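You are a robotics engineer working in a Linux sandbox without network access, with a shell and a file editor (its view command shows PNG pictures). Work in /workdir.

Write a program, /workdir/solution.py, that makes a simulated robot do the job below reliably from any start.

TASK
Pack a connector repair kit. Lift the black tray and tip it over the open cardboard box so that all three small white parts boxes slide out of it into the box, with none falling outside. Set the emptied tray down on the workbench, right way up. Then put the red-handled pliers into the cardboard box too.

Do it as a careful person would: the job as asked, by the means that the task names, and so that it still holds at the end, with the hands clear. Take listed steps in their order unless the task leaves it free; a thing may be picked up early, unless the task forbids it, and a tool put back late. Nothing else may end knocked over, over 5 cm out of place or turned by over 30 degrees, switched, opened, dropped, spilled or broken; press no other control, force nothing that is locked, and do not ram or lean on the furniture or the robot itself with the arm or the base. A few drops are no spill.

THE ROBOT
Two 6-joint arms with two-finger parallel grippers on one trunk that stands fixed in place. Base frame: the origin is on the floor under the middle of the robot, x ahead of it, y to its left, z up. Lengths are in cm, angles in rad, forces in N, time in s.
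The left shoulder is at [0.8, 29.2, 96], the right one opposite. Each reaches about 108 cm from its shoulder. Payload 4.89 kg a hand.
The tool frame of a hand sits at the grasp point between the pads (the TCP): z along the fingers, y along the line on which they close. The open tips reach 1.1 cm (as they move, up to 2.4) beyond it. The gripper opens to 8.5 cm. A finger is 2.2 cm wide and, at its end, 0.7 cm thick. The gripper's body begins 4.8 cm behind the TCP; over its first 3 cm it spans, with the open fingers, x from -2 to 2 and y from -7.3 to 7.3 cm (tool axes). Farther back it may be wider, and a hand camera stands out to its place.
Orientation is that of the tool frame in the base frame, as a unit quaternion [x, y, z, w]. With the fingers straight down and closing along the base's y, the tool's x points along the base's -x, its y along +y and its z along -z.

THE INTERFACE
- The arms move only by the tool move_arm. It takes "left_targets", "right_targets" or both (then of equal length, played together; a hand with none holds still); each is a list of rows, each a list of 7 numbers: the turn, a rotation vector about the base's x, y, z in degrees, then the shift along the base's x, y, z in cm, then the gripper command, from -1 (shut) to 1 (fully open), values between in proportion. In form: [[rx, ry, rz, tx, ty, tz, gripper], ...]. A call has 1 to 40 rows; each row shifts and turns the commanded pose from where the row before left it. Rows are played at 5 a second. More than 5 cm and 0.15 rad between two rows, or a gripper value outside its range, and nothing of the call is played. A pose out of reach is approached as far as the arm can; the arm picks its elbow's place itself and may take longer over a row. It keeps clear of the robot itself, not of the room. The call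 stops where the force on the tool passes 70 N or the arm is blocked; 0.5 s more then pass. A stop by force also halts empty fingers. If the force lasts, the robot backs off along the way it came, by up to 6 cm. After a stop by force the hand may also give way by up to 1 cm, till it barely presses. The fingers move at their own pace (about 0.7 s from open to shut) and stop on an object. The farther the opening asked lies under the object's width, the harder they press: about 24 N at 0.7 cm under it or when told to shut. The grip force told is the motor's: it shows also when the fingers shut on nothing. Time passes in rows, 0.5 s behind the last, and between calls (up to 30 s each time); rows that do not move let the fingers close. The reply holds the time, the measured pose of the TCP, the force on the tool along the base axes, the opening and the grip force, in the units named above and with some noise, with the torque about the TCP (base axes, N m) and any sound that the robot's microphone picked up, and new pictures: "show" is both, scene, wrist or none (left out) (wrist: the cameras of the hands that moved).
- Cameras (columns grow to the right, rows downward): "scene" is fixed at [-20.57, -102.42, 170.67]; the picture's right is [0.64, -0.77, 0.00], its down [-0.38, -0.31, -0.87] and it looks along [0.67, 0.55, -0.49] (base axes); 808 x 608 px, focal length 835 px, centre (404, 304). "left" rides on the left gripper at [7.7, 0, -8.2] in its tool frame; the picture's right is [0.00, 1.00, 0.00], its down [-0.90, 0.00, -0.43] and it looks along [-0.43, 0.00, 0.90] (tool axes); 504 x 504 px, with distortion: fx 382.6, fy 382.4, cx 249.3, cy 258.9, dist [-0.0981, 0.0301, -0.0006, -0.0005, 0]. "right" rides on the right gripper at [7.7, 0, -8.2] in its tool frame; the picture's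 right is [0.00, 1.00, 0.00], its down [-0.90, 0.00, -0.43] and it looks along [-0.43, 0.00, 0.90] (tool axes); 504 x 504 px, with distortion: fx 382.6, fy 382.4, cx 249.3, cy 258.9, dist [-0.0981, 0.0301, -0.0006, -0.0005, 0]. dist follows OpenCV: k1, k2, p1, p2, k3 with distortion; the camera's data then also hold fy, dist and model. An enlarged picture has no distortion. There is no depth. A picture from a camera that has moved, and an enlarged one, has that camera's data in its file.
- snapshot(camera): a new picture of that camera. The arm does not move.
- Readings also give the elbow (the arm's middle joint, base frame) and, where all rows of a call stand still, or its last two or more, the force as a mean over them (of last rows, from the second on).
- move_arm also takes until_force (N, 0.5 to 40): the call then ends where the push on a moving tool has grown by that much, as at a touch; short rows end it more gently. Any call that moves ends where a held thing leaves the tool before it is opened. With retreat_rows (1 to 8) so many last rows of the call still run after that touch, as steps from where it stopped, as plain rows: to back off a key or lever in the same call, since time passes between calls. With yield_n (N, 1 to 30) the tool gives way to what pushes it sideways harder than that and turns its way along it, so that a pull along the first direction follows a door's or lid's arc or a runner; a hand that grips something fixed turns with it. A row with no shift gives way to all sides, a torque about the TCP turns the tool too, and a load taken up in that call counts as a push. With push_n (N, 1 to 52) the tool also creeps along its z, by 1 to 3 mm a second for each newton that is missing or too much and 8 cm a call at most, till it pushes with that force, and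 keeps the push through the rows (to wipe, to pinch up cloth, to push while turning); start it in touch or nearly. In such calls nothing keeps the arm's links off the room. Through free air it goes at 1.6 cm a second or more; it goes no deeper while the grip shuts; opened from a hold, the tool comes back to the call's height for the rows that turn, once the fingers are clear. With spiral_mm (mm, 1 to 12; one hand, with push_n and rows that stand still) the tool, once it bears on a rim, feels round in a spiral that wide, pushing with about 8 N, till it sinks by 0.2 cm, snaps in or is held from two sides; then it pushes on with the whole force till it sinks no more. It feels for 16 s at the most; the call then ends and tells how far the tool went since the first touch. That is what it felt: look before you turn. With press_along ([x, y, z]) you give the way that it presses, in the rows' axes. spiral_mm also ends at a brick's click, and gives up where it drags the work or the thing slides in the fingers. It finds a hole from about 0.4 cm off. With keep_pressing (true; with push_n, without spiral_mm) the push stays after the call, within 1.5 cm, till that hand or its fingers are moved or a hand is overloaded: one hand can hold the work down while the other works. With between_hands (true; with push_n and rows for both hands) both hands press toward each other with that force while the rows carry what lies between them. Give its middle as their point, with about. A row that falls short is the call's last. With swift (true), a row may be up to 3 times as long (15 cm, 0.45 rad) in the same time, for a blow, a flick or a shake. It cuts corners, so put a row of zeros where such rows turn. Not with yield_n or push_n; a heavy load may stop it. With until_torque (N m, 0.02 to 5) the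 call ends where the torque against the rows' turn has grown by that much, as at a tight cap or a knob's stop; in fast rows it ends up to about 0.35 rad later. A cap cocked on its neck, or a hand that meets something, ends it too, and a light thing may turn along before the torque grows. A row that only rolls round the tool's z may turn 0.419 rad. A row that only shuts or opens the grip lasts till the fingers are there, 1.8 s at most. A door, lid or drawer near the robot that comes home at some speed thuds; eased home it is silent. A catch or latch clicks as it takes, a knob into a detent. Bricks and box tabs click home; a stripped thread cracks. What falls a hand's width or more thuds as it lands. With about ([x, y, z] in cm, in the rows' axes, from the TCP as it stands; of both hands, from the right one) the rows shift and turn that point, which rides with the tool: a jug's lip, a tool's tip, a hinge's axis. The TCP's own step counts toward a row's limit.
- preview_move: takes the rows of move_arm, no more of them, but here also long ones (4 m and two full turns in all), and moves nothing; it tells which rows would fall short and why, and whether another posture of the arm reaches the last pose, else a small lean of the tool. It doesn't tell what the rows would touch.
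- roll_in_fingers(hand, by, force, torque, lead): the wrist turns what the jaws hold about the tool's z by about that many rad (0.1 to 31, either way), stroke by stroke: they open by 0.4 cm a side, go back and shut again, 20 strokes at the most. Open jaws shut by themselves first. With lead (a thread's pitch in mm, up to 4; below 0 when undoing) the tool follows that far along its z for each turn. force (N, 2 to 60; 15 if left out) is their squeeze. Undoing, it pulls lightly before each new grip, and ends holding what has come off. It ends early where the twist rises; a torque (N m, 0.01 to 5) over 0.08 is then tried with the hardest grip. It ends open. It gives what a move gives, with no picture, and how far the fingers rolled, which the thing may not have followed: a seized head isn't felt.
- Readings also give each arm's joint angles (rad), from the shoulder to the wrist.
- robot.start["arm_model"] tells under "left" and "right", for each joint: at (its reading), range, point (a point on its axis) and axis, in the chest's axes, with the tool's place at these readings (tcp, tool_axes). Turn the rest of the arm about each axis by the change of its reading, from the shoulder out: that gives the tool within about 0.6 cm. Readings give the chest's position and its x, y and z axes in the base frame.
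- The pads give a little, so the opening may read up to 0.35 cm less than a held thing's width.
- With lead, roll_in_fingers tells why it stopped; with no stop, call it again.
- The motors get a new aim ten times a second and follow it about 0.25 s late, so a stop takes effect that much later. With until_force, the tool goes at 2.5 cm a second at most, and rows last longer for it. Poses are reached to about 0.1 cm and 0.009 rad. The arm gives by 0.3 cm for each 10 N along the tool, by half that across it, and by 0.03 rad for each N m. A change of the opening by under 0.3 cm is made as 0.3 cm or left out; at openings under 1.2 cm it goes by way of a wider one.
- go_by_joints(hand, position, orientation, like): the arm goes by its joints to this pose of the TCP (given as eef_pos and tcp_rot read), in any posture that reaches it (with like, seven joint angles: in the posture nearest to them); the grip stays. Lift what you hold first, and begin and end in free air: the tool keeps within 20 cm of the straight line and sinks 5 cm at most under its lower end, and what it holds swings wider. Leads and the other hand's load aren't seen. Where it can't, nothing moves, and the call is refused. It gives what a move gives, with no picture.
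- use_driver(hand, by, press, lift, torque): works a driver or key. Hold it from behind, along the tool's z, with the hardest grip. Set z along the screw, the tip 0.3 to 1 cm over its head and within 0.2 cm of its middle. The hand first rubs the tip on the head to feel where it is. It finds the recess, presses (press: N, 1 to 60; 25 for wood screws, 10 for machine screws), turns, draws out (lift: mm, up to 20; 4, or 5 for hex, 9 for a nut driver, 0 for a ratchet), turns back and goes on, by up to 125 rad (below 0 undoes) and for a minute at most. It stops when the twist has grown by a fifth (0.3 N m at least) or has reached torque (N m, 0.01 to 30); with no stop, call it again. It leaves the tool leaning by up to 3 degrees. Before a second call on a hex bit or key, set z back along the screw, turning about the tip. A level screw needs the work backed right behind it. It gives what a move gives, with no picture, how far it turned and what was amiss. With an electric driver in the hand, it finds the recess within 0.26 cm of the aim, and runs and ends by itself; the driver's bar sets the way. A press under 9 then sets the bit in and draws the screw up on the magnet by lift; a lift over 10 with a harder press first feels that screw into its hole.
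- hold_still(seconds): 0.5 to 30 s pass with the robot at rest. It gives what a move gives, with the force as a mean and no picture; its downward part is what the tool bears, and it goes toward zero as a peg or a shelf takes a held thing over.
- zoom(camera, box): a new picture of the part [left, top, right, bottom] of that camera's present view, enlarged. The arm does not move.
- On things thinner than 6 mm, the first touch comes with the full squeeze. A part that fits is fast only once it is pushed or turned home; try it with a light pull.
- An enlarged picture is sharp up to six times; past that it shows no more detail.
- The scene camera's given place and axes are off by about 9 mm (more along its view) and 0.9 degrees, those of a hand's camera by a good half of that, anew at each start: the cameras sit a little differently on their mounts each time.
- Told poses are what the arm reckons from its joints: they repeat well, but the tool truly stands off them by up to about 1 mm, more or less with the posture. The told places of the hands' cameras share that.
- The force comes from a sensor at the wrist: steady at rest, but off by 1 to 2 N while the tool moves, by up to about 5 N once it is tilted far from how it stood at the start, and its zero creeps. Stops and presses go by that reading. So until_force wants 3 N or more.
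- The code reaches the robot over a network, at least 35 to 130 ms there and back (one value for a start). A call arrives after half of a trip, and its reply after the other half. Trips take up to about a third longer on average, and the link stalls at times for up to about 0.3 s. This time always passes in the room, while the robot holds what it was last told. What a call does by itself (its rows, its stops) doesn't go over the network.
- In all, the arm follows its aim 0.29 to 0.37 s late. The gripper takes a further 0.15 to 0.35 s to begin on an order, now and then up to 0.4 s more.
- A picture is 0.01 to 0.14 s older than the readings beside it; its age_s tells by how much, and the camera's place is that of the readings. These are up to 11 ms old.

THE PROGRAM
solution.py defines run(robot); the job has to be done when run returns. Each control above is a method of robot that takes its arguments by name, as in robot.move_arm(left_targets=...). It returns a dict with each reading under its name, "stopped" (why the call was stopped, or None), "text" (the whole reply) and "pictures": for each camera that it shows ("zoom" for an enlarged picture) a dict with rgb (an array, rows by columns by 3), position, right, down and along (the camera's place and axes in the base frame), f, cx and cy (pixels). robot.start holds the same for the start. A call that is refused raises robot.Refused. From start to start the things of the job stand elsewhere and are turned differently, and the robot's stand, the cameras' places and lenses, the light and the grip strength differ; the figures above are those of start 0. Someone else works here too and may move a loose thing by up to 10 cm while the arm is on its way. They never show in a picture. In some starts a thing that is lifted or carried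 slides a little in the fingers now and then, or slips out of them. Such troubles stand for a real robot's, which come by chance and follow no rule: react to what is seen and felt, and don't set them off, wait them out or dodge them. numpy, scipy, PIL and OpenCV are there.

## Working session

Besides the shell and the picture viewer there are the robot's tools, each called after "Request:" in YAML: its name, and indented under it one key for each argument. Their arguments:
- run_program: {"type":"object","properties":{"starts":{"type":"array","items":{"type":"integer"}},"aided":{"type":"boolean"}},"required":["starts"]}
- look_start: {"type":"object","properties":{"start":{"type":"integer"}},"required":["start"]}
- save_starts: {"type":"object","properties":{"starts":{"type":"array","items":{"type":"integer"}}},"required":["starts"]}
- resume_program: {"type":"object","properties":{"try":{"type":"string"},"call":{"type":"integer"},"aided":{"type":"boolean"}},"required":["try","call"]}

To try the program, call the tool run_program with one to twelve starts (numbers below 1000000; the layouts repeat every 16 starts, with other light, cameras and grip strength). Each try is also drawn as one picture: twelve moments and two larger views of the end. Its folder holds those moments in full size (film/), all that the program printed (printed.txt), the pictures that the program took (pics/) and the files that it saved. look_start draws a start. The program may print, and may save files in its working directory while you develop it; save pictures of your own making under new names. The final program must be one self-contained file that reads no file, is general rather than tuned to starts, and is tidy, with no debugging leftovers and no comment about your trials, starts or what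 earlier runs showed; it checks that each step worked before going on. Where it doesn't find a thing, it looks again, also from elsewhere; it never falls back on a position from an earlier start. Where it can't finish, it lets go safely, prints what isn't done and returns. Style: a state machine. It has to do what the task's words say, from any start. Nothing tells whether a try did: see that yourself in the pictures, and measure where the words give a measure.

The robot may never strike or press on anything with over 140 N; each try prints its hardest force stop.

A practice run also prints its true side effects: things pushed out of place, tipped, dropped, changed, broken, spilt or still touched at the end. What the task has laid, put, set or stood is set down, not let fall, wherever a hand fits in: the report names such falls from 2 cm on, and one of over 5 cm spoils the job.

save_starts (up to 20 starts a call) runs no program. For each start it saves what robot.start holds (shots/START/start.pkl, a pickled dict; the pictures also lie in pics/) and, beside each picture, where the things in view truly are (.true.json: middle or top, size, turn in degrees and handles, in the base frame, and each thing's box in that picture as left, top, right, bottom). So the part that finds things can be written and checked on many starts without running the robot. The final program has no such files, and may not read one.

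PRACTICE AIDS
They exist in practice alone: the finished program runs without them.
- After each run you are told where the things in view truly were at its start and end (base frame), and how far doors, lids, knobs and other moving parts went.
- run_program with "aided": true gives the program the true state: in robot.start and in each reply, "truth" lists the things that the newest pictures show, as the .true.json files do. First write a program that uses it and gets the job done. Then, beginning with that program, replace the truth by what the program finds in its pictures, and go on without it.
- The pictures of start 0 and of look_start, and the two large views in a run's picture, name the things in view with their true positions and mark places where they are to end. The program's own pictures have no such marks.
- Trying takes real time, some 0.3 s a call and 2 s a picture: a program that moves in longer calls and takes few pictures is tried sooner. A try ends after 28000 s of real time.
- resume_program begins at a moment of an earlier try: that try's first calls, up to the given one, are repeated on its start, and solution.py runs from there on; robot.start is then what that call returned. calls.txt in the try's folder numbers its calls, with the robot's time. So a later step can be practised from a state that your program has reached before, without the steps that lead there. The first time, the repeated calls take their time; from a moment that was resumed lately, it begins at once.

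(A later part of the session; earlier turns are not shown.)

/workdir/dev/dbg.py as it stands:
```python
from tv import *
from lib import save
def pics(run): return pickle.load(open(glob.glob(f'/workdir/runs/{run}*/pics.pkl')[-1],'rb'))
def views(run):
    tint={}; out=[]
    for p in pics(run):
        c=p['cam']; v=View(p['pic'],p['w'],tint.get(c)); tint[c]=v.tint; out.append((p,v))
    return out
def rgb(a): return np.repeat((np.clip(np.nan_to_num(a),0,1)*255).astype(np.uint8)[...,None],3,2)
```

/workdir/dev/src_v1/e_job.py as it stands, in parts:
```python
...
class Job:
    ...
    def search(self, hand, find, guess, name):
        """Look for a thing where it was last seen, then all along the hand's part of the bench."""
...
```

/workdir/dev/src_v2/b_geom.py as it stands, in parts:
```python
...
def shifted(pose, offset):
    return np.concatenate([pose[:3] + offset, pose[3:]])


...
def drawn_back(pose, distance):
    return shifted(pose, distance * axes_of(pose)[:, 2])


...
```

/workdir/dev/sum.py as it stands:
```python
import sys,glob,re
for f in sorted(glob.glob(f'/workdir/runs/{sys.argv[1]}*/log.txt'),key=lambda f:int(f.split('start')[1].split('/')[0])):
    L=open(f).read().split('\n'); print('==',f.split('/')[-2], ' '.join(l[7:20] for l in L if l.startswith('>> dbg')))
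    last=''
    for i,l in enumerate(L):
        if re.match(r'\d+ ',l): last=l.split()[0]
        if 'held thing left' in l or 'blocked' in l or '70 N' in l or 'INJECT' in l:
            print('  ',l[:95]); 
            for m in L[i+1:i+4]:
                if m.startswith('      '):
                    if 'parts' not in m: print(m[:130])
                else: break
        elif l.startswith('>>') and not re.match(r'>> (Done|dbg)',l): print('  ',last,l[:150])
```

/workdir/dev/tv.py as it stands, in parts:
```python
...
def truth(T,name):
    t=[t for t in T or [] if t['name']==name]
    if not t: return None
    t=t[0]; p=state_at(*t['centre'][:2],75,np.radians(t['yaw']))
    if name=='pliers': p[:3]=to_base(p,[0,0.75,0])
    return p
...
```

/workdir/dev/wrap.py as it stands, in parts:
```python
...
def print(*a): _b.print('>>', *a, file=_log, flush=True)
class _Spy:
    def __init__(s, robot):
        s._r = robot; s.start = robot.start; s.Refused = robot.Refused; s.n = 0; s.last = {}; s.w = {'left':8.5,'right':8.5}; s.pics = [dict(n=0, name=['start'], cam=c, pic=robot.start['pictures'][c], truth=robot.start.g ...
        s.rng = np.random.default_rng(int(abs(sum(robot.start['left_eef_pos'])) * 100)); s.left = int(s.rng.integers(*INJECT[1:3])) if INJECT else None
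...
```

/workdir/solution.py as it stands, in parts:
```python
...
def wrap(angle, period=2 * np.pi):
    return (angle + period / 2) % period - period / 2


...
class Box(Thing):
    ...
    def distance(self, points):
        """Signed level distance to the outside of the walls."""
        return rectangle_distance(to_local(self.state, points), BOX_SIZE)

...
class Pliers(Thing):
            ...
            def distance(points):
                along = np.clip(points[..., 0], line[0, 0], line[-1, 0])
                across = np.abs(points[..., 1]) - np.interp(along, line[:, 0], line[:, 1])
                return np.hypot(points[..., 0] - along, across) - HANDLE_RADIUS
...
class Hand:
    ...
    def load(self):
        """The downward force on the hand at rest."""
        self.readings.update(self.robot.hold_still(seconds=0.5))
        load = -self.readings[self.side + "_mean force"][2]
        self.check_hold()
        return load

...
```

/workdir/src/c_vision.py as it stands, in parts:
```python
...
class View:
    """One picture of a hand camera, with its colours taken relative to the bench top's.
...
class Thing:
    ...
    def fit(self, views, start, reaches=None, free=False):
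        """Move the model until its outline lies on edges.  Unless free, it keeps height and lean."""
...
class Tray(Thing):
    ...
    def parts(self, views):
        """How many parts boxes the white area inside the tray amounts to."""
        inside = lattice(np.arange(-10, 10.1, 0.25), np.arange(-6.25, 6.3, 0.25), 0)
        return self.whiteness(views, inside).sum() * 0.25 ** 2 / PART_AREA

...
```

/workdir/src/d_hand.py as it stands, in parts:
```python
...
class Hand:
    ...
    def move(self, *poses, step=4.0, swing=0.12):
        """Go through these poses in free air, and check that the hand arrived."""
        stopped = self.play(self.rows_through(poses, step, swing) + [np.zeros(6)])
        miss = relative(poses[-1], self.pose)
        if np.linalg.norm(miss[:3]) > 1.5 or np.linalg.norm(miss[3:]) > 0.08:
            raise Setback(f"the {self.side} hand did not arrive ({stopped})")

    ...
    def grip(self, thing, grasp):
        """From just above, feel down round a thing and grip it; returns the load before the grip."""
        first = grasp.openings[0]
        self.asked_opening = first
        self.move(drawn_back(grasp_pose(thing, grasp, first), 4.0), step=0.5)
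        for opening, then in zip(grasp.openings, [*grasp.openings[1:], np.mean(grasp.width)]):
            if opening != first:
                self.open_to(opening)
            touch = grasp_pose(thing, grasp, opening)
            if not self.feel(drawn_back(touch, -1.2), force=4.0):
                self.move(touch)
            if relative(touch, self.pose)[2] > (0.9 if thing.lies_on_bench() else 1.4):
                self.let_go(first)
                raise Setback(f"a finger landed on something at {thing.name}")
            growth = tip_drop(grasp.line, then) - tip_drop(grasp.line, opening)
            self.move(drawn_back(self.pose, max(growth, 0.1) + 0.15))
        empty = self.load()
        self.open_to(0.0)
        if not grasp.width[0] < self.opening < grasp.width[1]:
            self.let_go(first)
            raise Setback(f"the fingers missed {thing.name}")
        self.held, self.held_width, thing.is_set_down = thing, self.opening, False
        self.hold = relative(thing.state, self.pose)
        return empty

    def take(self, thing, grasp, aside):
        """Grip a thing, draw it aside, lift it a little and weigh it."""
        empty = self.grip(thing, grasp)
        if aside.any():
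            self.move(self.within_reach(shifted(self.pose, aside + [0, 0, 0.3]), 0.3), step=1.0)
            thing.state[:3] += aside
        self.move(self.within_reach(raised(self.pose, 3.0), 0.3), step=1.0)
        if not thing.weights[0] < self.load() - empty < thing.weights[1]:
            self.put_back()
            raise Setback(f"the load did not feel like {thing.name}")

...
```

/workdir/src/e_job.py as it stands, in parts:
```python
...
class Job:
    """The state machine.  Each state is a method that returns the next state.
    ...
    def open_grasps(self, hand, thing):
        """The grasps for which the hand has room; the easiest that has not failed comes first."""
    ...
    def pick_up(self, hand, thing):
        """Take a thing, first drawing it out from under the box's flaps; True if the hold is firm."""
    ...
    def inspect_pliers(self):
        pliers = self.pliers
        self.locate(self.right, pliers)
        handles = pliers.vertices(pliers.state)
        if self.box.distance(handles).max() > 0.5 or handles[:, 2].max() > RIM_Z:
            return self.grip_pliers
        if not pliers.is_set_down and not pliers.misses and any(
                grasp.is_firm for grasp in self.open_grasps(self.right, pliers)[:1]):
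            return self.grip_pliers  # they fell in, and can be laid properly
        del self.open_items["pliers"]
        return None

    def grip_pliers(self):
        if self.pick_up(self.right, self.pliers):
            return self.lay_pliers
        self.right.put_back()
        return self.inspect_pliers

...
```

View /tmp/a.png

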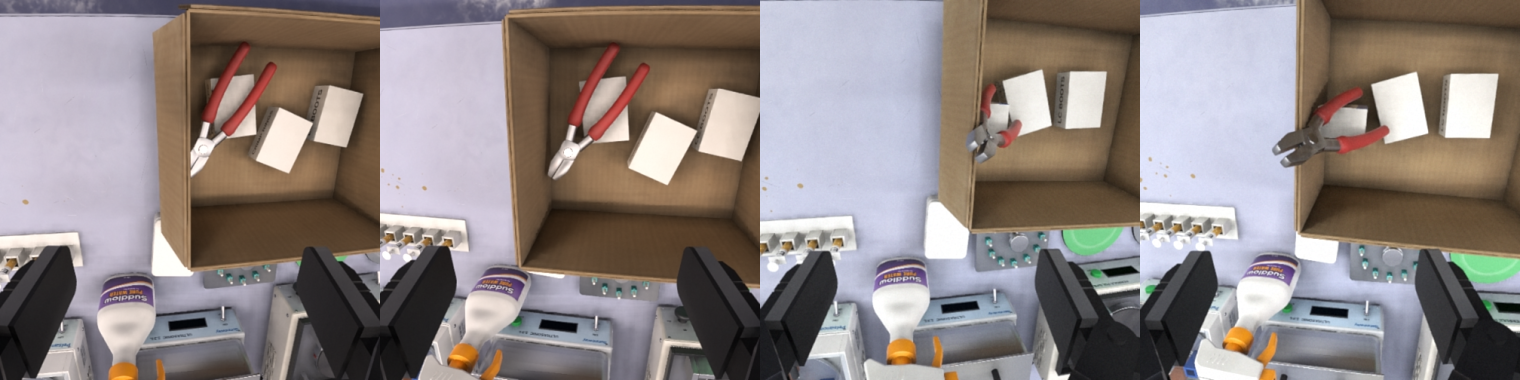

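```bash
cd /workdir; awk '/^26 /,/^54 /' runs/015_start34/log.txt | grep -v -E '^[0-9]+ look|parts|travel' | sed -E 's/ T\[[^]]*\]//g' | cut -c1-125; grep -h HEARD runs/01[3-7]*/log.txt | grep -v tip_tray | sed -E 's/ F\[.*HEARD/ HEARD/' | cut -c1-110 | head -30
```

```text
26 move<carry_tray t=38.0 l [81.09, 21.43, 99.21] F[-0.68, 0.08, 0.17] w0.0 STOP INJECT
      black tray ([73.8, 24.9, 76.5], -89.0, 0)
27 check_hold<move<carry_tray t=39.0 l [81.09, 21.43, 99.21] F[-0.66, 0.08, 0.16] w0.0 t=39.0 r [70.34, -36.1, 126.73] F[-3.2
28 open_to<check_hold<move<carry_tray t=40.7 l [81.09, 21.43, 99.21] F[-0.66, 0.1, 0.18] w2.0 
>> carry_tray: the tray slipped out of the fingers
37 move<take<pick_up<grip_tray t=54.3 l [81.02, 25.94, 81.76] F[0.0, -0.4, 0.6] w2.48 
38 feel<take<pick_up<grip_tray t=56.9 l [80.93, 25.95, 77.8] F[0.0, -0.3, 1.5] w2.48 STOP stopped in row 11 (left hand): the 
39 move<take<pick_up<grip_tray t=58.0 l [80.93, 25.95, 78.0] F[-0.1, -0.3, 0.2] w2.48 
40 load<take<pick_up<grip_tray t=59.1 l [80.92, 25.95, 78.0] F[-0.16, -0.34, 0.03] w2.48 t=59.1 r [70.33, -36.11, 126.73] F[-
41 open_to<take<pick_up<grip_tray t=60.6 l [80.93, 25.94, 78.01] F[-0.26, -0.33, 0.35] w0.32 
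      black tray ([73.6, 24.8, 76.5], -89.0, 0)
42 move<take<pick_up<grip_tray t=62.0 l [80.94, 25.95, 81.04] F[-0.1, -0.2, -2.7] w0.27 
      black tray ([73.6, 24.8, 79.4], -88.0, 1)
43 load<take<pick_up<grip_tray t=63.1 l [80.94, 25.95, 81.03] F[-0.3, -0.24, -2.62] w0.27 t=63.1 r [70.34, -36.11, 126.73] F[
44 move<carry_tray t=71.0 l [81.77, -10.26, 116.61] F[-0.3, 1.6, -3.3] w0.27 
      black tray ([82.9, -11.2, 109.2], -90.0, 87)
46 move<tip_tray t=75.2 l [74.68, -10.26, 118.42] F[-0.4, 1.6, -3.6] w0.27  HEARD thud
      black tray ([79.4, -11.2, 112.6], -90.0, 118)
      open cardboard box ([78.6, -10.3, 83.0], -90.0, 0)
47 move<tip_tray t=77.9 l [83.39, -10.16, 113.89] F[-0.8, 1.4, -0.8] w0.27 
      black tray ([81.6, -11.1, 106.6], -90.0, 65)
48 move<carry<set_tray_down t=83.2 l [84.55, 25.01, 83.04] F[-0.1, -0.2, -1.0] w0.27 
      black tray ([77.2, 24.1, 81.5], -90.0, 0)
49 feel<lower<set_tray_down t=86.5 l [84.46, 24.98, 78.01] F[-0.1, -0.3, 1.0] w0.27 STOP stopped in row 13 (left hand): the f
      black tray ([77.1, 24.0, 76.5], -90.0, 0)
50 open_to<let_go<set_tray_down t=88.1 l [84.38, 25.02, 78.0] F[-0.03, -0.43, 0.23] w2.27 
      black tray ([77.0, 24.0, 76.5], -90.0, 0)
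51 move<let_go<set_tray_down t=89.8 l [84.43, 24.99, 83.0] F[-0.1, -0.5, 0.1] w2.27 
78 move<lay_pliers t=124.0 r [80.86, -31.24, 97.01] HEARD thud
71 move<lay_pliers t=118.7 r [69.53, -31.07, 101.59] HEARD thud
30 move<carry<set_tray_down t=55.0 l [79.59, 29.91, 91.26] HEARD thud
26 move<carry_tray t=42.1 l [78.07, -0.11, 115.18] HEARD thud, thud
26 move<carry_tray t=41.8 l [84.61, -5.36, 111.42] HEARD thud
30 move<carry<set_tray_down t=55.7 l [79.38, 29.75, 82.92] HEARD thud
55 move<carry<set_tray_down t=100.9 l [79.34, 29.65, 82.94] HEARD thud
61 move<lay_pliers t=106.3 r [73.3, -26.53, 101.47] HEARD thud
104 move<lay_pliers t=174.8 r [72.98, -16.72, 101.64] HEARD thud
```

```bash
cd /workdir; cat > dev/ed.py <<'EOF'
def sub(p,*pairs):
    p='/workdir/'+p; s=open(p).read()
    for a,b in pairs:
        assert s.count(a)==1,(p,a,s.count(a))
        s=s.replace(a,b)
    open(p,'w').write(s)
EOF
cd dev; python3 - <<'EOF'
from ed import sub
sub('src/e_job.py',
('''        if not pliers.is_set_down and not pliers.misses and any(
                grasp.is_firm for grasp in self.open_grasps(self.right, pliers)[:1]):
            return self.grip_pliers  # they fell in, and can be laid properly
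''','''        if not pliers.is_set_down and len(pliers.misses) < 2 and self.open_grasps(self.right, pliers):
            return self.grip_pliers  # they fell in, and can be laid properly
'''),
('''        if self.pick_up(self.right, self.pliers):
            return self.lay_pliers
''','''        if self.pick_up(self.right, self.pliers) or self.box.distance(self.pliers.state) < 0:
            return self.lay_pliers
'''),
('self.box.distance(self.pliers.state) < 0','self.box.distance(self.pliers.state[:3]) < 0'))
sub('dev/wrap.py',
('''s._r = robot; s.start = robot.start;''','''s._r = robot; s.start = dict(robot.start)
        if RESUME:
            old = _pk.load(open(f'/workdir/runs/{RESUME[0]}/pics.pkl', 'rb'))
            s.start['pictures'] = {p['cam']: p['pic'] for p in old[:2]}
            s.start['arm_model'] = _pk.load(open('/workdir/shots/0/start.pkl', 'rb'))['arm_model']
            if RESUME[1] == 'pliers': Job.survey = lambda job: (job.open_items.pop('tray'), job.inspect_box)[1]
        robot = s;'''),
('s.Refused = robot.Refused;','s.Refused = s._r.Refused;'))
EOF
cat > build.sh <<'EOF'
#!/bin/bash
# build.sh  dev build;  build.sh final;  build.sh inject "('left',lo,hi)";  build.sh resume "('016_start42','pliers'|'tray')"
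cd /workdir; cat src/[a-e]_*.py > solution.py
if [ "$1" = final ]; then sed -i '/print("dbg/d' solution.py; else cat dev/wrap.py >> solution.py; echo "INJECT = RESUME = None" >> solution.py
[ "$1" = inject ] && echo "INJECT = $2" >> solution.py; [ "$1" = resume ] && echo "RESUME = $2" >> solution.py; fi
python3 -m py_compile solution.py && echo built
EOF
./build.sh resume "('016_start42','pliers')"; sed -n '61,64p;122,126p' ../runs/016_start42/calls.txt | cut -c1-120
```

```text
built
61 106.3 s move_arm
62 107.5 s hold_still
63 109.1 s move_arm
64 110.3 s move_arm
122 197.8 s move_arm
123 199.0 s hold_still
124 200.6 s move_arm
125 202.7 s move_arm
126 204.3 s move_arm
```

Request:
resume_program:
  try: "016_start42"
  call: 124
  aided: true

```text
start 42: the program ran to its end; ended at 335 s after 87 calls; force stops 1, the hardest at 70 N; side effects: none; picture: runs/018_start42/film.png
truly, at the start (base frame, cm): black tray middle [72.0, 30.0, 76.5], turned -90.0 degrees; open cardboard box middle [73.7, -5.2, 83.0], turned -90.0 degrees; parts box middle [72.0, 36.5, 77.1], turned 0.0 degrees; parts box middle [72.0, 30.0, 77.1], turned 0.0 degrees; parts box middle [72.0, 23.5, 77.1], turned 0.0 degrees; workbench top [72.5, -27.0, 75.0], turned -90.0 degrees; pliers middle [72.7, -30.9, 75.8], turned -4.0 degrees
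truly, at the end (base frame, cm): black tray middle [72.1, 30.9, 76.5], turned -90.0 degrees; open cardboard box middle [72.8, -4.4, 83.0], turned -91.0 degrees; parts box middle [72.5, 3.3, 77.3], turned 177.0 degrees; parts box middle [73.1, -3.5, 77.3], turned -180.0 degrees; parts box middle [71.0, -10.2, 77.3], turned 178.0 degrees; workbench top [72.5, -27.0, 75.0], turned -90.0 degrees; pliers middle [71.5, -4.1, 79.9], turned 74.0 degrees
truly, parts that move: water spray bottle trigger turns from 0 (shut) to 20 (open) degrees: -0 at the start, -0 to -0 on the way, -0 at the end; ferrule polisher power switch turns from 0 (shut) to 48 (open) degrees: -0 at the start, -0 to -0 on the way, -0 at the end; ferrule polisher start button slides from 0 (shut) to 3 (open) mm: -0 at the start, -0 to -0 on the way, -0 at the end; ferrule polisher time dial turns from 0 (shut) to 160 (open) degrees: 0 at the start, 0 to 0 on the way, 0 at the end; temperature controller heat dial turns from 0 (shut) to 240 (open) degrees: 80 at the start, 80 to 80 on the way, 80 at the end; temperature controller heater switch turns from 0 (shut) to 48 (open) degrees: -0 at the start, -0 to -0 on the way, -0 at the end; temperature controller power switch turns from 0 (shut) to 48 (open) degrees: -0 at the start, -0 to -0 on the way, -0 at the end; ultrasonic bath power switch turns from 0 (shut) to 48 (open) degrees: -0 at the start, -0 to -0 on the way, -0 at the end
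```

```bash
cd /workdir; grep -v -E '^[0-9]+ look|parts|look_from|load<' runs/018_start42/log.txt | sed -E 's/ T\[[^]]*\]//g; s/<pick_up<grip_pliers//' | cut -c1-135 | head -70
```

```text
      black tray ([72.1, 30.9, 76.5], -90.0, 0)
      open cardboard box ([72.8, -4.4, 83.0], -91.0, 0)
      pliers ([75.0, -20.2, 75.8], -3.0, 179)
>> dbg in box 3.2954545454545454
16 move<travel t=222.3 r [72.81, -25.39, 82.18] F[-1.8, 0.5, -1.3] w8.53 
19 move<grip<take t=224.2 r [72.94, -24.96, 81.37] F[-1.7, -0.1, -1.5] w2.84 
20 feel<grip<take t=226.9 r [72.92, -23.49, 77.91] F[-1.5, 0.5, -0.8] w2.84 STOP stopped in row 10 (right hand): the force on the tool 
21 move<grip<take t=228.1 r [72.96, -23.58, 78.1] F[-1.9, 0.2, -1.7] w2.84 
22 open_to<grip<take t=229.7 r [72.96, -23.58, 78.1] F[-1.91, 0.19, -1.78] w1.97 
23 feel<grip<take t=230.9 r [72.94, -23.45, 77.75] F[-1.5, 0.1, -0.3] w1.91 STOP stopped in row 3 (right hand): the force on the tool c
24 move<grip<take t=232.1 r [72.9, -23.59, 77.96] F[-1.6, 0.7, -2.3] w1.97 
26 open_to<grip<take t=235.1 r [72.89, -23.6, 77.96] F[-1.91, -0.12, -2.06] w1.36 
      pliers ([75.0, -20.1, 75.8], -4.0, 179)
27 move<take t=236.9 r [72.94, -27.23, 78.35] F[-2.0, -2.1, 3.7] w0.0 STOP stopped in row 6 (right hand): the force on the tool passed 
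      pliers ([75.5, -22.0, 75.8], -18.0, 179)
28 check_hold<move<take t=238.0 l [64.78, 21.65, 126.81] F[-0.98, 0.87, -0.12] w8.53 t=238.0 r [72.94, -27.22, 78.35] F[-1.65, -2.23, 3
29 open_to<check_hold<move<take t=240.0 r [72.94, -27.23, 78.37] F[-1.6, 0.62, -1.26] w2.0 
>> grip_pliers: the pliers slipped out of the fingers
35 move<travel t=248.9 r [73.04, -26.77, 82.54] F[-0.7, 0.0, -0.5] w8.53 
38 move<grip<take t=251.4 r [73.16, -26.53, 81.6] F[-0.8, -0.7, -0.3] w2.84 
39 feel<grip<take t=254.3 r [73.13, -25.72, 77.63] F[-0.7, -1.1, 0.6] w2.84 STOP stopped in row 11 (right hand): the force on the tool 
40 move<grip<take t=255.5 r [73.16, -25.83, 77.83] F[-0.3, -0.4, -1.3] w2.84 
41 open_to<grip<take t=256.9 r [73.16, -25.82, 77.82] F[-0.47, -0.29, -1.14] w1.91 
42 feel<grip<take t=258.1 r [73.24, -25.71, 77.59] F[-0.1, 0.1, -0.4] w1.91 STOP stopped in row 3 (right hand): the force on the tool c
43 move<grip<take t=259.3 r [73.21, -25.73, 77.78] F[-0.2, 0.1, -1.5] w1.97 
45 open_to<grip<take t=262.0 r [73.2, -25.73, 77.78] F[-0.17, -0.01, -1.27] w1.45 
      pliers ([75.5, -22.0, 75.8], -17.0, 179)
46 move<take t=264.4 r [73.16, -32.27, 78.09] F[-1.2, 0.6, -2.9] w1.45 
      pliers ([75.5, -28.5, 76.1], -17.0, 179)
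47 move<take t=266.0 r [73.19, -32.27, 81.07] F[-0.5, 0.1, -3.7] w1.45 
      pliers ([75.5, -28.5, 79.1], -17.0, 179)
49 feel<lower<put_back<grip_pliers t=269.7 r [73.17, -32.22, 77.76] F[-0.6, -0.2, -1.7] w1.45 STOP stopped in row 9 (right hand): the f
      pliers ([75.5, -28.5, 75.8], -17.0, 179)
50 open_to<let_go<put_back<grip_pliers t=271.2 r [73.17, -32.22, 77.77] F[-0.36, -0.47, -0.87] w3.48 
51 move<let_go<put_back<grip_pliers t=273.2 r [73.24, -33.24, 82.72] F[-0.9, 0.5, -1.6] w3.48 
57 move<travel t=282.4 r [75.92, -29.5, 81.27] F[0.1, -0.1, 0.3] w8.47 
      pliers ([70.2, -31.4, 75.8], 34.0, 179)
      pliers ([69.0, -32.1, 75.8], 40.0, 179)
>> grip_pliers: a close look did not show the pliers in the same place
64 move<travel t=292.2 r [69.8, -32.32, 81.68] F[0.2, -0.2, 0.0] w8.47 
67 move<grip<take t=294.2 r [69.8, -31.95, 80.77] F[0.7, -0.4, 0.5] w6.61 
68 feel<grip<take t=297.0 r [69.71, -32.0, 76.69] F[0.2, -0.2, 1.2] w6.61 STOP stopped in row 11 (right hand): the force on the tool ch
69 move<grip<take t=298.2 r [69.7, -31.98, 77.29] F[-0.2, -0.4, -0.9] w6.61 
71 open_to<grip<take t=301.6 r [69.72, -31.99, 77.37] F[1.17, -1.99, 0.99] w4.93 
      pliers ([68.8, -31.8, 75.8], 41.0, 179)
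72 move<take t=303.2 r [69.68, -31.92, 80.21] F[-0.1, 0.2, -2.6] w4.93 
      pliers ([68.7, -31.8, 78.6], 41.0, 179)
74 move<lay_pliers t=310.3 r [72.39, -3.65, 102.39] F[-0.2, -0.8, -2.2] w4.93 
      pliers ([71.5, -4.0, 100.8], 74.0, 179)
76 move<lay_pliers t=312.8 r [72.37, -3.7, 87.89] F[0.1, -0.7, -1.8] w4.93 
      pliers ([71.5, -4.1, 86.3], 74.0, 179)
77 feel<lower<lay_pliers t=316.5 r [72.43, -3.65, 81.45] F[-0.9, -0.4, -1.8] w4.93 STOP stopped in row 16 (right hand): the force on th
      pliers ([71.5, -4.1, 79.9], 74.0, 179)
78 feel<lower<lay_pliers t=317.9 r [72.45, -3.65, 81.46] F[0.3, -0.5, -0.8] w4.93 STOP stopped in row 3 (right hand): the force on the 
>> dbg touch 3.589999999999989
79 open_to<let_go<lay_pliers t=319.7 r [72.42, -3.67, 81.36] F[-0.23, -0.72, 0.31] w6.96 
80 move<let_go<lay_pliers t=321.5 r [72.44, -3.67, 86.42] F[-0.1, -0.7, -0.3] w6.96 
86 move<travel<aim<withdraw t=332.2 l [62.85, 31.52, 125.01] F[0.5, 0.2, -0.2] w8.53 
87 move<travel<aim<withdraw t=335.2 r [62.73, -31.5, 125.04] F[-0.3, -0.6, 0.5] w8.53 
>> Done.
```

```bash
cd /workdir/dev; python3 - <<'EOF'
from ed import sub
sub('src/d_hand.py',
("self.move(drawn_back(self.pose, max(growth, 0.1) + 0.15))","self.move(drawn_back(self.pose, max(growth + 0.2, 0.05)))"),
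("shifted(self.pose, aside + [0, 0, 0.3]), 0.3), step=1.0)","shifted(self.pose, aside + [0, 0, 1.0]), 0.3), step=1.0)"))
EOF
./build.sh resume "('016_start42','pliers')"
```

```text
built
```

Request:
resume_program:
  try: "016_start42"
  call: 124
  aided: true

```text
start 42: the program ran to its end; ended at 362 s after 106 calls; force stops 0; side effects: none; picture: runs/019_start42/film.png
truly, at the start (base frame, cm): black tray middle [72.0, 30.0, 76.5], turned -90.0 degrees; open cardboard box middle [73.7, -5.2, 83.0], turned -90.0 degrees; parts box middle [72.0, 36.5, 77.1], turned 0.0 degrees; parts box middle [72.0, 30.0, 77.1], turned 0.0 degrees; parts box middle [72.0, 23.5, 77.1], turned 0.0 degrees; workbench top [72.5, -27.0, 75.0], turned -90.0 degrees; pliers middle [72.7, -30.9, 75.8], turned -4.0 degrees
truly, at the end (base frame, cm): black tray middle [72.1, 30.9, 76.5], turned -90.0 degrees; open cardboard box middle [72.8, -4.3, 83.0], turned -92.0 degrees; parts box middle [72.5, 3.3, 77.3], turned 177.0 degrees; parts box middle [73.1, -3.4, 77.3], turned -180.0 degrees; parts box middle [71.0, -10.2, 77.3], turned 178.0 degrees; workbench top [72.5, -27.0, 75.0], turned -90.0 degrees; pliers middle [71.6, -4.0, 79.9], turned 74.0 degrees
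truly, parts that move: water spray bottle trigger turns from 0 (shut) to 20 (open) degrees: -0 at the start, -0 to -0 on the way, -0 at the end; ferrule polisher time dial turns from 0 (shut) to 160 (open) degrees: 0 at the start, 0 to 0 on the way, 0 at the end; ferrule polisher start button slides from 0 (shut) to 3 (open) mm: -0 at the start, -0 to -0 on the way, -0 at the end; ultrasonic bath power switch turns from 0 (shut) to 48 (open) degrees: -0 at the start, -0 to -0 on the way, -0 at the end; ferrule polisher power switch turns from 0 (shut) to 48 (open) degrees: -0 at the start, -0 to -0 on the way, -0 at the end
```

```bash
cd /workdir/dev; ./build.sh resume "('016_start45','pliers')"; grep -v -E '^[0-9]+ look|parts|look_from|load<' ../runs/019_start42/log.txt | sed -E 's/ T\[[^]]*\]//g; s/<pick_up<grip_pliers//' | cut -c1-110 | sed -n '5,24p'
```

```text
built
16 move<travel t=222.1 r [72.88, -25.4, 82.22] F[-1.6, -0.3, -1.8] w8.53 
19 move<grip<take t=224.5 r [72.9, -25.01, 81.33] F[-1.4, 0.4, -1.3] w2.84 
20 feel<grip<take t=227.3 r [72.89, -23.46, 77.91] F[-1.7, -0.1, -0.8] w2.84 STOP stopped in row 10 (right han
21 move<grip<take t=228.4 r [72.88, -23.47, 78.0] F[-1.9, -0.2, -2.0] w2.84 
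22 open_to<grip<take t=230.0 r [72.88, -23.47, 78.0] F[-1.49, -0.31, -2.02] w1.97 
23 feel<grip<take t=231.2 r [72.88, -23.47, 77.78] F[-2.0, 0.5, -0.8] w1.91 STOP stopped in row 3 (right hand)
24 move<grip<take t=232.4 r [72.89, -23.48, 77.87] F[-1.6, 0.3, -1.7] w1.97 
26 open_to<grip<take t=235.3 r [72.88, -23.5, 77.86] F[-2.08, -0.55, -1.91] w1.45 
      open cardboard box ([72.8, -4.4, 83.0], -92.0, 0)
      pliers ([75.0, -20.0, 75.8], -4.0, 179)
27 move<take t=238.2 r [72.89, -31.46, 78.87] F[-1.7, 0.6, -3.9] w1.39 
      open cardboard box ([72.8, -4.3, 83.0], -92.0, 0)
      pliers ([75.2, -27.4, 76.7], -12.0, 178)
28 move<take t=239.7 r [72.89, -31.44, 81.8] F[-1.6, -0.2, -4.1] w1.39 
      pliers ([75.2, -27.4, 79.6], -12.0, 178)
30 feel<lower<put_back<grip_pliers t=243.6 r [72.94, -31.53, 77.93] F[-1.2, 0.3, -3.1] w1.39 STOP stopped in r
      pliers ([75.3, -27.5, 75.8], -12.0, 179)
31 open_to<let_go<put_back<grip_pliers t=245.2 r [72.94, -31.53, 77.98] F[-1.55, 0.26, -0.81] w3.45 
      pliers ([75.3, -27.5, 75.8], -11.0, 179)
32 move<let_go<put_back<grip_pliers t=247.0 r [72.82, -33.63, 82.49] F[-1.5, 0.3, -1.7] w3.45 
```

Request:
resume_program:
  try: "016_start45"
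  call: 124
  aided: true

```text
start 45: the program ran to its end; ended at 272 s after 40 calls; force stops 0; side effects: none; picture: runs/020_start45/film.png
truly, at the start (base frame, cm): black tray middle [72.0, 35.0, 76.5], turned -90.0 degrees; open cardboard box middle [73.7, -0.2, 83.0], turned -90.0 degrees; parts box middle [72.0, 41.5, 77.1], turned 0.0 degrees; parts box middle [72.0, 35.0, 77.1], turned 0.0 degrees; parts box middle [72.0, 28.5, 77.1], turned 0.0 degrees; workbench top [72.5, -22.0, 75.0], turned -90.0 degrees; pliers middle [80.9, -46.5, 75.8], turned 98.0 degrees
truly, at the end (base frame, cm): black tray middle [72.8, 34.1, 76.5], turned -91.0 degrees; open cardboard box middle [73.6, 0.1, 83.0], turned -90.0 degrees; parts box middle [72.3, 6.0, 77.3], turned 173.0 degrees; parts box middle [72.5, -0.7, 77.3], turned -177.0 degrees; parts box middle [71.1, -7.3, 77.3], turned 178.0 degrees; workbench top [72.5, -22.0, 75.0], turned -90.0 degrees; pliers middle [72.9, 1.2, 79.9], turned 90.0 degrees
truly, parts that move: water spray bottle trigger turns from 0 (shut) to 20 (open) degrees: -0 at the start, -0 to -0 on the way, -0 at the end; ferrule polisher power switch turns from 0 (shut) to 48 (open) degrees: -0 at the start, -0 to -0 on the way, -0 at the end; temperature controller heat dial turns from 0 (shut) to 240 (open) degrees: 80 at the start, 80 to 80 on the way, 80 at the end; ferrule polisher start button slides from 0 (shut) to 3 (open) mm: -0 at the start, -0 to -0 on the way, -0 at the end; ferrule polisher time dial turns from 0 (shut) to 160 (open) degrees: 0 at the start, 0 to 0 on the way, 0 at the end; polisher platen turns from 0 (shut) to 360 (open) degrees: -0 at the start, -0 to -0 on the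 way, -0 at the end; temperature controller heater switch turns from 0 (shut) to 48 (open) degrees: -0 at the start, -0 to -0 on the way, -0 at the end; ultrasonic bath power switch turns from 0 (shut) to 48 (open) degrees: -0 at the start, -0 to -0 on the way, -0 at the end
```

```bash
cd /workdir; python3 dev/sum.py 019 | cut -c1-130 | sed -E 's/ F\[.*//'; grep -E 'open_to<grip|move<take|pliers \(' runs/019_start42/log.txt | sed -E 's/ F\[.*\] w/ w/; s/<pick_up<grip_pliers//' | sed -n '12,34p' | cut -c1-100; dev/build.sh inject "('left',1,13,'y')"
```

```text
== 019_start42 in box 3.3030 touch 3.59000
   51 move<lay_pliers t=274.5 r [75.92, -28.31, 99.7]
      pliers ([74.5, -27.1, 75.8], -7.0, 179)
   53 >> lay_pliers: the pliers slipped out of the fingers
   67 move<take<pick_up<grip_pliers t=297.2 r [74.83, -27.64, 80.32]
      pliers ([74.8, -27.1, 75.8], -8.0, 179)
   70 >> grip_pliers: the pliers slipped out of the fingers
   77 >> grip_pliers: a close look did not show the pliers in the same place
      pliers ([75.3, -27.5, 75.8], -9.0, 179)
48 open_to<grip<take t=269.5 r [75.95, -28.34, 77.34] w4.87 
      pliers ([75.3, -27.4, 75.8], -6.0, 179)
49 move<take t=271.1 r [75.91, -28.33, 80.27] w4.87 
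      pliers ([75.2, -27.4, 78.7], -6.0, 179)
      pliers ([75.3, -27.4, 78.7], -6.0, 179)
      pliers ([74.5, -27.1, 75.8], -7.0, 179)
66 open_to<grip<take t=295.6 r [74.86, -27.66, 77.35] w4.93 
      pliers ([74.5, -26.8, 75.8], -6.0, 179)
67 move<take t=297.2 r [74.83, -27.64, 80.32] w3.71 STOP stopped in row 4 (right hand): the held thi
      pliers ([74.8, -27.1, 75.8], -8.0, 179)
      pliers ([69.4, -29.7, 75.8], 21.0, 179)
      pliers ([69.4, -29.7, 75.8], 22.0, 179)
      pliers ([67.9, -30.5, 75.8], 30.0, 179)
90 open_to<grip<take t=329.2 r [68.59, -30.58, 77.33] w4.93 
      pliers ([67.7, -30.2, 75.8], 30.0, 179)
91 move<take t=330.8 r [68.62, -30.65, 80.29] w4.93 
      pliers ([67.7, -30.3, 78.7], 30.0, 179)
      pliers ([71.4, -4.0, 100.8], 74.0, 176)
      pliers ([71.6, -4.1, 86.3], 74.0, 176)
      pliers ([71.6, -4.0, 79.9], 74.0, 179)
built
```

Request:
run_program:
  starts: [54,55,56,57,58,59]
  aided: true

```text
start 54: the program ran to its end; ended at 838 s after 474 calls; force stops 0; side effects: none; picture: runs/021_start54/film.png
truly, at the start (base frame, cm): black tray middle [72.0, 35.0, 76.5], turned -90.0 degrees; open cardboard box middle [73.7, -0.2, 83.0], turned -90.0 degrees; parts box middle [72.0, 41.5, 77.1], turned 0.0 degrees; parts box middle [72.0, 35.0, 77.1], turned 0.0 degrees; parts box middle [72.0, 28.5, 77.1], turned 0.0 degrees; workbench top [72.5, -22.0, 75.0], turned -90.0 degrees; pliers middle [72.6, -38.7, 75.8], turned -74.0 degrees
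truly, at the end (base frame, cm): black tray middle [70.3, 33.7, 78.3], turned -91.0 degrees; open cardboard box middle [73.7, -0.9, 83.0], turned -91.0 degrees; parts box middle [74.1, 46.6, 76.7], turned -1.0 degrees; parts box middle [73.2, 6.0, 77.3], turned -151.0 degrees; parts box middle [73.6, -1.0, 77.3], turned -157.0 degrees; workbench top [72.5, -22.0, 75.0], turned -90.0 degrees; pliers middle [72.6, -38.7, 75.8], turned -74.0 degrees
truly, parts that move: water spray bottle trigger turns from 0 (shut) to 20 (open) degrees: -0 at the start, -0 to -0 on the way, -0 at the end; ferrule polisher power switch turns from 0 (shut) to 48 (open) degrees: -0 at the start, -0 to -0 on the way, -0 at the end; ferrule polisher start button slides from 0 (shut) to 3 (open) mm: -0 at the start, -0 to -0 on the way, -0 at the end; temperature controller heat dial turns from 0 (shut) to 240 (open) degrees: 80 at the start, 80 to 80 on the way, 80 at the end; temperature controller heater switch turns from 0 (shut) to 48 (open) degrees: -0 at the start, -0 to -0 on the way, -0 at the end; temperature controller power switch turns from 0 (shut) to 48 (open) degrees: -0 at the start, -0 to -0 on the way, -0 at the end; ferrule polisher time dial turns from 0 (shut) to 160 (open) degrees: 0 at the start, 0 to 0 on the way, 0 at the end; polisher platen turns from 0 (shut) to 360 (open) degrees: -0 at the start, -0 to -0 on the way, -0 at the end

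start 55: the program ran to its end; ended at 173 s after 102 calls; force stops 0; side effects: none; picture: runs/021_start55/film.png
truly, at the start (base frame, cm): black tray middle [72.0, 30.0, 76.5], turned -90.0 degrees; open cardboard box middle [73.7, -5.2, 83.0], turned -90.0 degrees; parts box middle [72.0, 36.5, 77.1], turned 0.0 degrees; parts box middle [72.0, 30.0, 77.1], turned 0.0 degrees; parts box middle [72.0, 23.5, 77.1], turned 0.0 degrees; workbench top [72.5, -27.0, 75.0], turned -90.0 degrees; pliers middle [77.4, -34.2, 75.8], turned -177.0 degrees
truly, at the end (base frame, cm): black tray middle [72.4, 29.5, 76.5], turned -90.0 degrees; open cardboard box middle [73.0, -8.9, 83.0], turned -94.0 degrees; parts box middle [71.2, -0.8, 77.3], turned 180.0 degrees; parts box middle [71.1, -6.6, 77.3], turned 175.0 degrees; parts box middle [72.0, -15.3, 77.3], turned 165.0 degrees; workbench top [72.5, -27.0, 75.0], turned -90.0 degrees; pliers middle [72.3, -9.8, 79.9], turned 83.0 degrees
truly, parts that move: water spray bottle trigger turns from 0 (shut) to 20 (open) degrees: -0 at the start, -0 to -0 on the way, -0 at the end; ferrule polisher power switch turns from 0 (shut) to 48 (open) degrees: -0 at the start, -0 to -0 on the way, -0 at the end; ferrule polisher start button slides from 0 (shut) to 3 (open) mm: -0 at the start, -0 to -0 on the way, -0 at the end; ferrule polisher time dial turns from 0 (shut) to 160 (open) degrees: 0 at the start, 0 to 0 on the way, 0 at the end; temperature controller heat dial turns from 0 (shut) to 240 (open) degrees: 80 at the start, 80 to 80 on the way, 80 at the end; temperature controller heater switch turns from 0 (shut) to 48 (open) degrees: -0 at the start, -0 to -0 on the way, -0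 at the end; temperature controller power switch turns from 0 (shut) to 48 (open) degrees: -0 at the start, -0 to -0 on the way, -0 at the end; polisher platen turns from 0 (shut) to 360 (open) degrees: -0 at the start, -0 to -0 on the way, -0 at the end

start 56: the program ran to its end; ended at 273 s after 175 calls; force stops 0; side effects: black tray tipped; black tray was dropped, not set down; picture: runs/021_start56/film.png
truly, at the start (base frame, cm): black tray middle [77.0, 30.0, 76.5], turned -90.0 degrees; open cardboard box middle [78.7, -5.2, 83.0], turned -90.0 degrees; parts box middle [77.0, 36.5, 77.1], turned 0.0 degrees; parts box middle [77.0, 30.0, 77.1], turned 0.0 degrees; parts box middle [77.0, 23.5, 77.1], turned 0.0 degrees; workbench top [77.5, -27.0, 75.0], turned -90.0 degrees; pliers middle [80.6, -49.1, 75.8], turned 159.0 degrees
truly, at the end (base frame, cm): black tray middle [78.5, 29.4, 78.3], turned 108.0 degrees; open cardboard box middle [78.8, -5.3, 83.0], turned -90.0 degrees; parts box middle [82.0, 37.2, 76.7], turned 37.0 degrees; workbench top [77.5, -27.0, 75.0], turned -90.0 degrees; pliers middle [80.6, -49.1, 75.8], turned 159.0 degrees
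truly, parts that move: ferrule polisher power switch turns from 0 (shut) to 48 (open) degrees: -0 at the start, -0 to -0 on the way, -0 at the end; temperature controller heat dial turns from 0 (shut) to 240 (open) degrees: 80 at the start, 80 to 80 on the way, 80 at the end; ferrule polisher start button slides from 0 (shut) to 3 (open) mm: -0 at the start, -0 to -0 on the way, -0 at the end; ferrule polisher time dial turns from 0 (shut) to 160 (open) degrees: 0 at the start, 0 to 0 on the way, 0 at the end; temperature controller heater switch turns from 0 (shut) to 48 (open) degrees: -0 at the start, -0 to -0 on the way, -0 at the end; temperature controller power switch turns from 0 (shut) to 48 (open) degrees: -0 at the start, -0 to -0 on the way, -0 at the end; polisher platen turns from 0 (shut) to 360 (open) degrees: -0 at the start, -0 to -0 on the way, -0 at the end; water spray bottle trigger turns from 0 (shut) to 20 (open) degrees: -0 at the start, -0 to -0 on the way, -0 at the end

start 57: the program ran to its end; ended at 162 s after 94 calls; force stops 0; side effects: none; picture: runs/021_start57/film.png
truly, at the start (base frame, cm): black tray middle [77.0, 30.0, 76.5], turned -90.0 degrees; open cardboard box middle [78.7, -5.2, 83.0], turned -90.0 degrees; parts box middle [77.0, 36.5, 77.1], turned 0.0 degrees; parts box middle [77.0, 30.0, 77.1], turned 0.0 degrees; parts box middle [77.0, 23.5, 77.1], turned 0.0 degrees; workbench top [77.5, -27.0, 75.0], turned -90.0 degrees; pliers middle [79.7, -45.6, 75.8], turned -111.0 degrees
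truly, at the end (base frame, cm): black tray middle [76.6, 30.0, 76.5], turned -90.0 degrees; open cardboard box middle [78.7, -5.2, 83.0], turned -90.0 degrees; parts box middle [75.7, 3.3, 77.3], turned -169.0 degrees; parts box middle [78.7, -2.5, 77.3], turned -180.0 degrees; parts box middle [78.5, -9.1, 77.3], turned 178.0 degrees; workbench top [77.5, -27.0, 75.0], turned -90.0 degrees; pliers middle [77.2, -3.4, 79.9], turned -75.0 degrees
truly, parts that move: water spray bottle trigger turns from 0 (shut) to 20 (open) degrees: -0 at the start, -0 to -0 on the way, -0 at the end; ferrule polisher power switch turns from 0 (shut) to 48 (open) degrees: -0 at the start, -0 to -0 on the way, -0 at the end; ferrule polisher start button slides from 0 (shut) to 3 (open) mm: -0 at the start, -0 to -0 on the way, -0 at the end; temperature controller heat dial turns from 0 (shut) to 240 (open) degrees: 80 at the start, 80 to 80 on the way, 80 at the end; temperature controller heater switch turns from 0 (shut) to 48 (open) degrees: -0 at the start, -0 to -0 on the way, -0 at the end; temperature controller power switch turns from 0 (shut) to 48 (open) degrees: -0 at the start, -0 to -0 on the way, -0 at the end; ferrule polisher time dial turns from 0 (shut) to 160 (open) degrees: 0 at the start, 0 to 0 on the way, 0 at the end; polisher platen turns from 0 (shut) to 360 (open) degrees: -0 at the start, -0 to -0 on the way, -0 at the end

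start 58: the program ran to its end; ended at 289 s after 176 calls; force stops 0; side effects: none; picture: runs/021_start58/film.png
truly, at the start (base frame, cm): black tray middle [72.0, 30.0, 76.5], turned -90.0 degrees; open cardboard box middle [73.7, -5.2, 83.0], turned -90.0 degrees; parts box middle [72.0, 36.5, 77.1], turned 0.0 degrees; parts box middle [72.0, 30.0, 77.1], turned 0.0 degrees; parts box middle [72.0, 23.5, 77.1], turned 0.0 degrees; workbench top [72.5, -27.0, 75.0], turned -90.0 degrees; pliers middle [72.7, -30.9, 75.8], turned -4.0 degrees
truly, at the end (base frame, cm): black tray middle [73.0, 29.4, 76.5], turned -90.0 degrees; open cardboard box middle [73.9, -6.8, 83.0], turned -94.0 degrees; parts box middle [71.0, 1.6, 77.3], turned 178.0 degrees; parts box middle [72.2, -4.3, 77.3], turned 178.0 degrees; parts box middle [70.5, -10.0, 77.3], turned 175.0 degrees; workbench top [72.5, -27.0, 75.0], turned -90.0 degrees; pliers middle [71.9, -6.0, 79.9], turned -93.0 degrees
truly, parts that move: water spray bottle trigger turns from 0 (shut) to 20 (open) degrees: -0 at the start, -0 to -0 on the way, -0 at the end; ferrule polisher power switch turns from 0 (shut) to 48 (open) degrees: -0 at the start, -0 to -0 on the way, -0 at the end; temperature controller heat dial turns from 0 (shut) to 240 (open) degrees: 80 at the start, 80 to 80 on the way, 80 at the end; ferrule polisher start button slides from 0 (shut) to 3 (open) mm: -0 at the start, -0 to -0 on the way, -0 at the end; ferrule polisher time dial turns from 0 (shut) to 160 (open) degrees: 0 at the start, 0 to 0 on the way, 0 at the end; polisher platen turns from 0 (shut) to 360 (open) degrees: -0 at the start, -0 to -0 on the way, -0 at the end; temperature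 controller heater switch turns from 0 (shut) to 48 (open) degrees: -0 at the start, -0 to -0 on the way, -0 at the end; temperature controller power switch turns from 0 (shut) to 48 (open) degrees: -0 at the start, -0 to -0 on the way, -0 at the end

start 59: the program ran to its end; ended at 133 s after 83 calls; force stops 0; side effects: black tray tipped; black tray was dropped, not set down; picture: runs/021_start59/film.png
truly, at the start (base frame, cm): black tray middle [82.0, 25.0, 76.5], turned -90.0 degrees; open cardboard box middle [83.7, -10.2, 83.0], turned -90.0 degrees; parts box middle [82.0, 31.5, 77.1], turned 0.0 degrees; parts box middle [82.0, 25.0, 77.1], turned 0.0 degrees; parts box middle [82.0, 18.5, 77.1], turned 0.0 degrees; workbench top [82.5, -32.0, 75.0], turned -90.0 degrees; pliers middle [75.5, -33.4, 75.8], turned -28.0 degrees
truly, at the end (base frame, cm): black tray middle [86.2, -0.4, 86.6], turned -90.0 degrees; open cardboard box middle [83.9, -10.3, 83.0], turned -90.0 degrees; parts box middle [86.8, -20.3, 78.9], turned 2.0 degrees; parts box middle [84.9, -14.6, 77.3], turned 7.0 degrees; parts box middle [84.1, -9.2, 77.3], turned 7.0 degrees; workbench top [82.5, -32.0, 75.0], turned -90.0 degrees; pliers middle [75.5, -33.4, 75.8], turned -28.0 degrees
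truly, parts that move: ferrule polisher power switch turns from 0 (shut) to 48 (open) degrees: -0 at the start, -0 to -0 on the way, -0 at the end; ferrule polisher start button slides from 0 (shut) to 3 (open) mm: -0 at the start, -0 to -0 on the way, -0 at the end; temperature controller heat dial turns from 0 (shut) to 240 (open) degrees: 80 at the start, 80 to 80 on the way, 80 at the end; temperature controller heater switch turns from 0 (shut) to 48 (open) degrees: -0 at the start, -0 to -0 on the way, -0 at the end; temperature controller power switch turns from 0 (shut) to 48 (open) degrees: -0 at the start, -0 to -0 on the way, -0 at the end; ferrule polisher time dial turns from 0 (shut) to 160 (open) degrees: 0 at the start, 0 to 0 on the way, 0 at the end; polisher platen turns from 0 (shut) to 360 (open) degrees: -0 at the start, -0 to -0 on the way, -0 at the end; water spray bottle trigger turns from 0 (shut) to 20 (open) degrees: -0 at the start, -0 to -0 on the way, -0 at the end
```

```bash
cd /workdir; python3 dev/sum.py 021 | cut -c1-130 | sed -E 's/ F\[.*//' | grep -v cardboard | awk '{k=$0; sub(/^ *[0-9]+ >>/,"",k); if(k!=p) print; p=k}'
```

```text
== 021_start54 
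   26 move<carry_tray t=41.9 l [76.92, 19.44, 102.89]
      black tray ([76.5, 27.4, 76.5], -91.0, 0)
   28 >> carry_tray: the tray slipped out of the fingers
   52 >> set_tray_down: something is in the tray's place
   110 >> grip_tray: a close look did not show the tray in the same place
== 021_start55 in box 3.1242 touch 3.62000
   26 move<carry_tray t=38.4 l [76.99, 19.73, 101.52]
      black tray ([76.4, 19.5, 76.5], -95.0, 0)
   28 >> carry_tray: the tray slipped out of the fingers
== 021_start56 
   26 move<carry_tray t=40.3 l [83.04, 10.25, 104.21]
      black tray ([78.3, 29.3, 78.4], 109.0, 166)
   28 >> carry_tray: the tray slipped out of the fingers
   39 >> grip_tray: a finger landed on something at the tray
== 021_start57 in box 3.1530 touch 3.46095
   26 move<carry_tray t=37.0 l [81.6, 30.19, 91.51]
      black tray ([77.6, 29.9, 76.5], -90.0, 0)
   28 >> carry_tray: the tray slipped out of the fingers
== 021_start58 in box 3.2272 touch 3.60999
   26 move<carry_tray t=41.7 l [77.78, 17.52, 102.28]
      black tray ([78.4, 20.8, 76.5], -94.0, 0)
   28 >> carry_tray: the tray slipped out of the fingers
   87 move<lay_pliers t=152.8 r [72.85, -30.16, 94.86]
      pliers ([72.3, -23.6, 75.8], -13.0, 179)
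   89 >> lay_pliers: the pliers slipped out of the fingers
   125 move<take<pick_up<grip_pliers t=208.2 r [72.3, -31.81, 80.36]
      pliers ([71.9, -30.9, 75.8], -10.0, 179)
   128 >> grip_pliers: the pliers slipped out of the fingers
   144 move<lay_pliers t=235.3 r [71.76, -31.72, 101.71]
      pliers ([69.7, -35.7, 76.2], -48.0, 164)
   146 >> lay_pliers: the pliers slipped out of the fingers
== 021_start59 
   24 move<take<pick_up<grip_tray t=34.8 l [88.73, 24.73, 81.01]
      black tray ([81.5, 24.8, 76.5], -89.0, 0)
   26 >> grip_tray: the tray slipped out of the fingers
   42 move<carry_tray t=70.0 l [87.52, 5.38, 104.93]
      black tray ([86.2, -0.4, 86.6], -90.0, 68)
   44 >> carry_tray: the tray slipped out of the fingers
   62 >> inspect_tray: found no sign of the tray
```

```bash
cd /workdir/dev; cat > t5.py <<'EOF'
import glob,re,ast,numpy as np
for f in sorted(glob.glob('/workdir/runs/0[12]*/log.txt')):
    if int(f.split('/')[-2][:3])<13: continue
    L=open(f).read().split('\n'); last={}; cur=None; ev=[]
    for l in L:
        m=re.match(r'(\d+) (\S+)',l)
        if m: cur=(int(m[1]),m[2])
        m=re.match(r' +(black tray|pliers|open cardboard box) (.*)',l)
        if m:
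            p=np.array(ast.literal_eval(m[2])[0])
            if m[1] in last and np.linalg.norm(p-last[m[1]])>0.35 and re.search(r'travel|^look|^move<(grip<)?take|^feel<(grip|take)|^load',cur[1]) and abs(p[2]-last[m[1]][2])<0.3 and p[2]<77:
                ev.append(f"{cur[0]}:{cur[1][:11]}:{m[1][:6]}:{np.linalg.norm(p-last[m[1]]):.1f}")
            last[m[1]]=p
    if any('travel' in e for e in ev): print(f.split('/')[-2],' '.join(ev))
EOF
python3 t5.py; cat > t6.py <<'EOF'
from dbg import *
out=[]
for f in sorted(glob.glob('/workdir/runs/01[4-7]*/pics.pkl'))[::2]:
    P=pickle.load(open(f,'rb')); tint=View(P[0]['pic'],8.5).tint
    Q=[p for p in P if p['name'][:4]==['look','look_from','locate','inspect_tray']]
    for pair in (Q[:2],Q[-2:]):
        V=[View(p['pic'],p['w'],tint) for p in pair]; th=Tray(); t=truth(pair[0]['truth'],'black tray')
        if t is None: continue
        th.state=th.fit(V,t).state; out.append(round(float(th.parts(V)),2))
print(out)
EOF
python3 t6.py
```

```text
013_start1 51:move<travel:pliers:6.4 52:look<pick_u:pliers:0.7 53:move<travel:pliers:1.8
014_start15 67:move<travel:pliers:7.4
014_start6 51:move<travel:pliers:5.8
015_start30 64:move<travel:black :7.1
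016_start39 38:move<travel:black :6.8
016_start45 60:move<take<p:pliers:0.5 69:move<travel:pliers:5.6 70:look<pick_u:pliers:0.9
016_start46 51:move<travel:pliers:6.6 53:move<travel:pliers:0.8
017_start42 52:move<travel:pliers:3.0 53:look<pick_u:pliers:4.7 54:move<travel:pliers:1.4
017_start48 90:move<travel:pliers:7.8 92:move<travel:pliers:1.7
017_start49 51:move<travel:pliers:6.7 53:move<travel:pliers:1.7 86:move<take<p:pliers:6.0
018_start42 27:move<take<p:pliers:2.0 46:move<take<p:pliers:6.5 57:move<travel:pliers:6.0 58:look<pick_u:pliers:1.4
019_start42 67:move<take<p:pliers:0.4 76:move<travel:pliers:6.0 78:move<travel:pliers:1.7
[3.22, 0.02, 3.29, 0.01, 3.23, 0.01, 2.96, 0.02, 3.32, 0.01, 3.05, 2.06, 3.25, 0.01, 3.29, 1.71, 3.32, 0.01, 3.01, 0.02, 3.3, 0.01, 2.96, 0.01, 3.03, 0.01, 3.1, 0.02, 2.86, 0.01, 3.04, 0.01, 3.21, 0.02, 3.03, 0.02, 3.18, 0.02]
```

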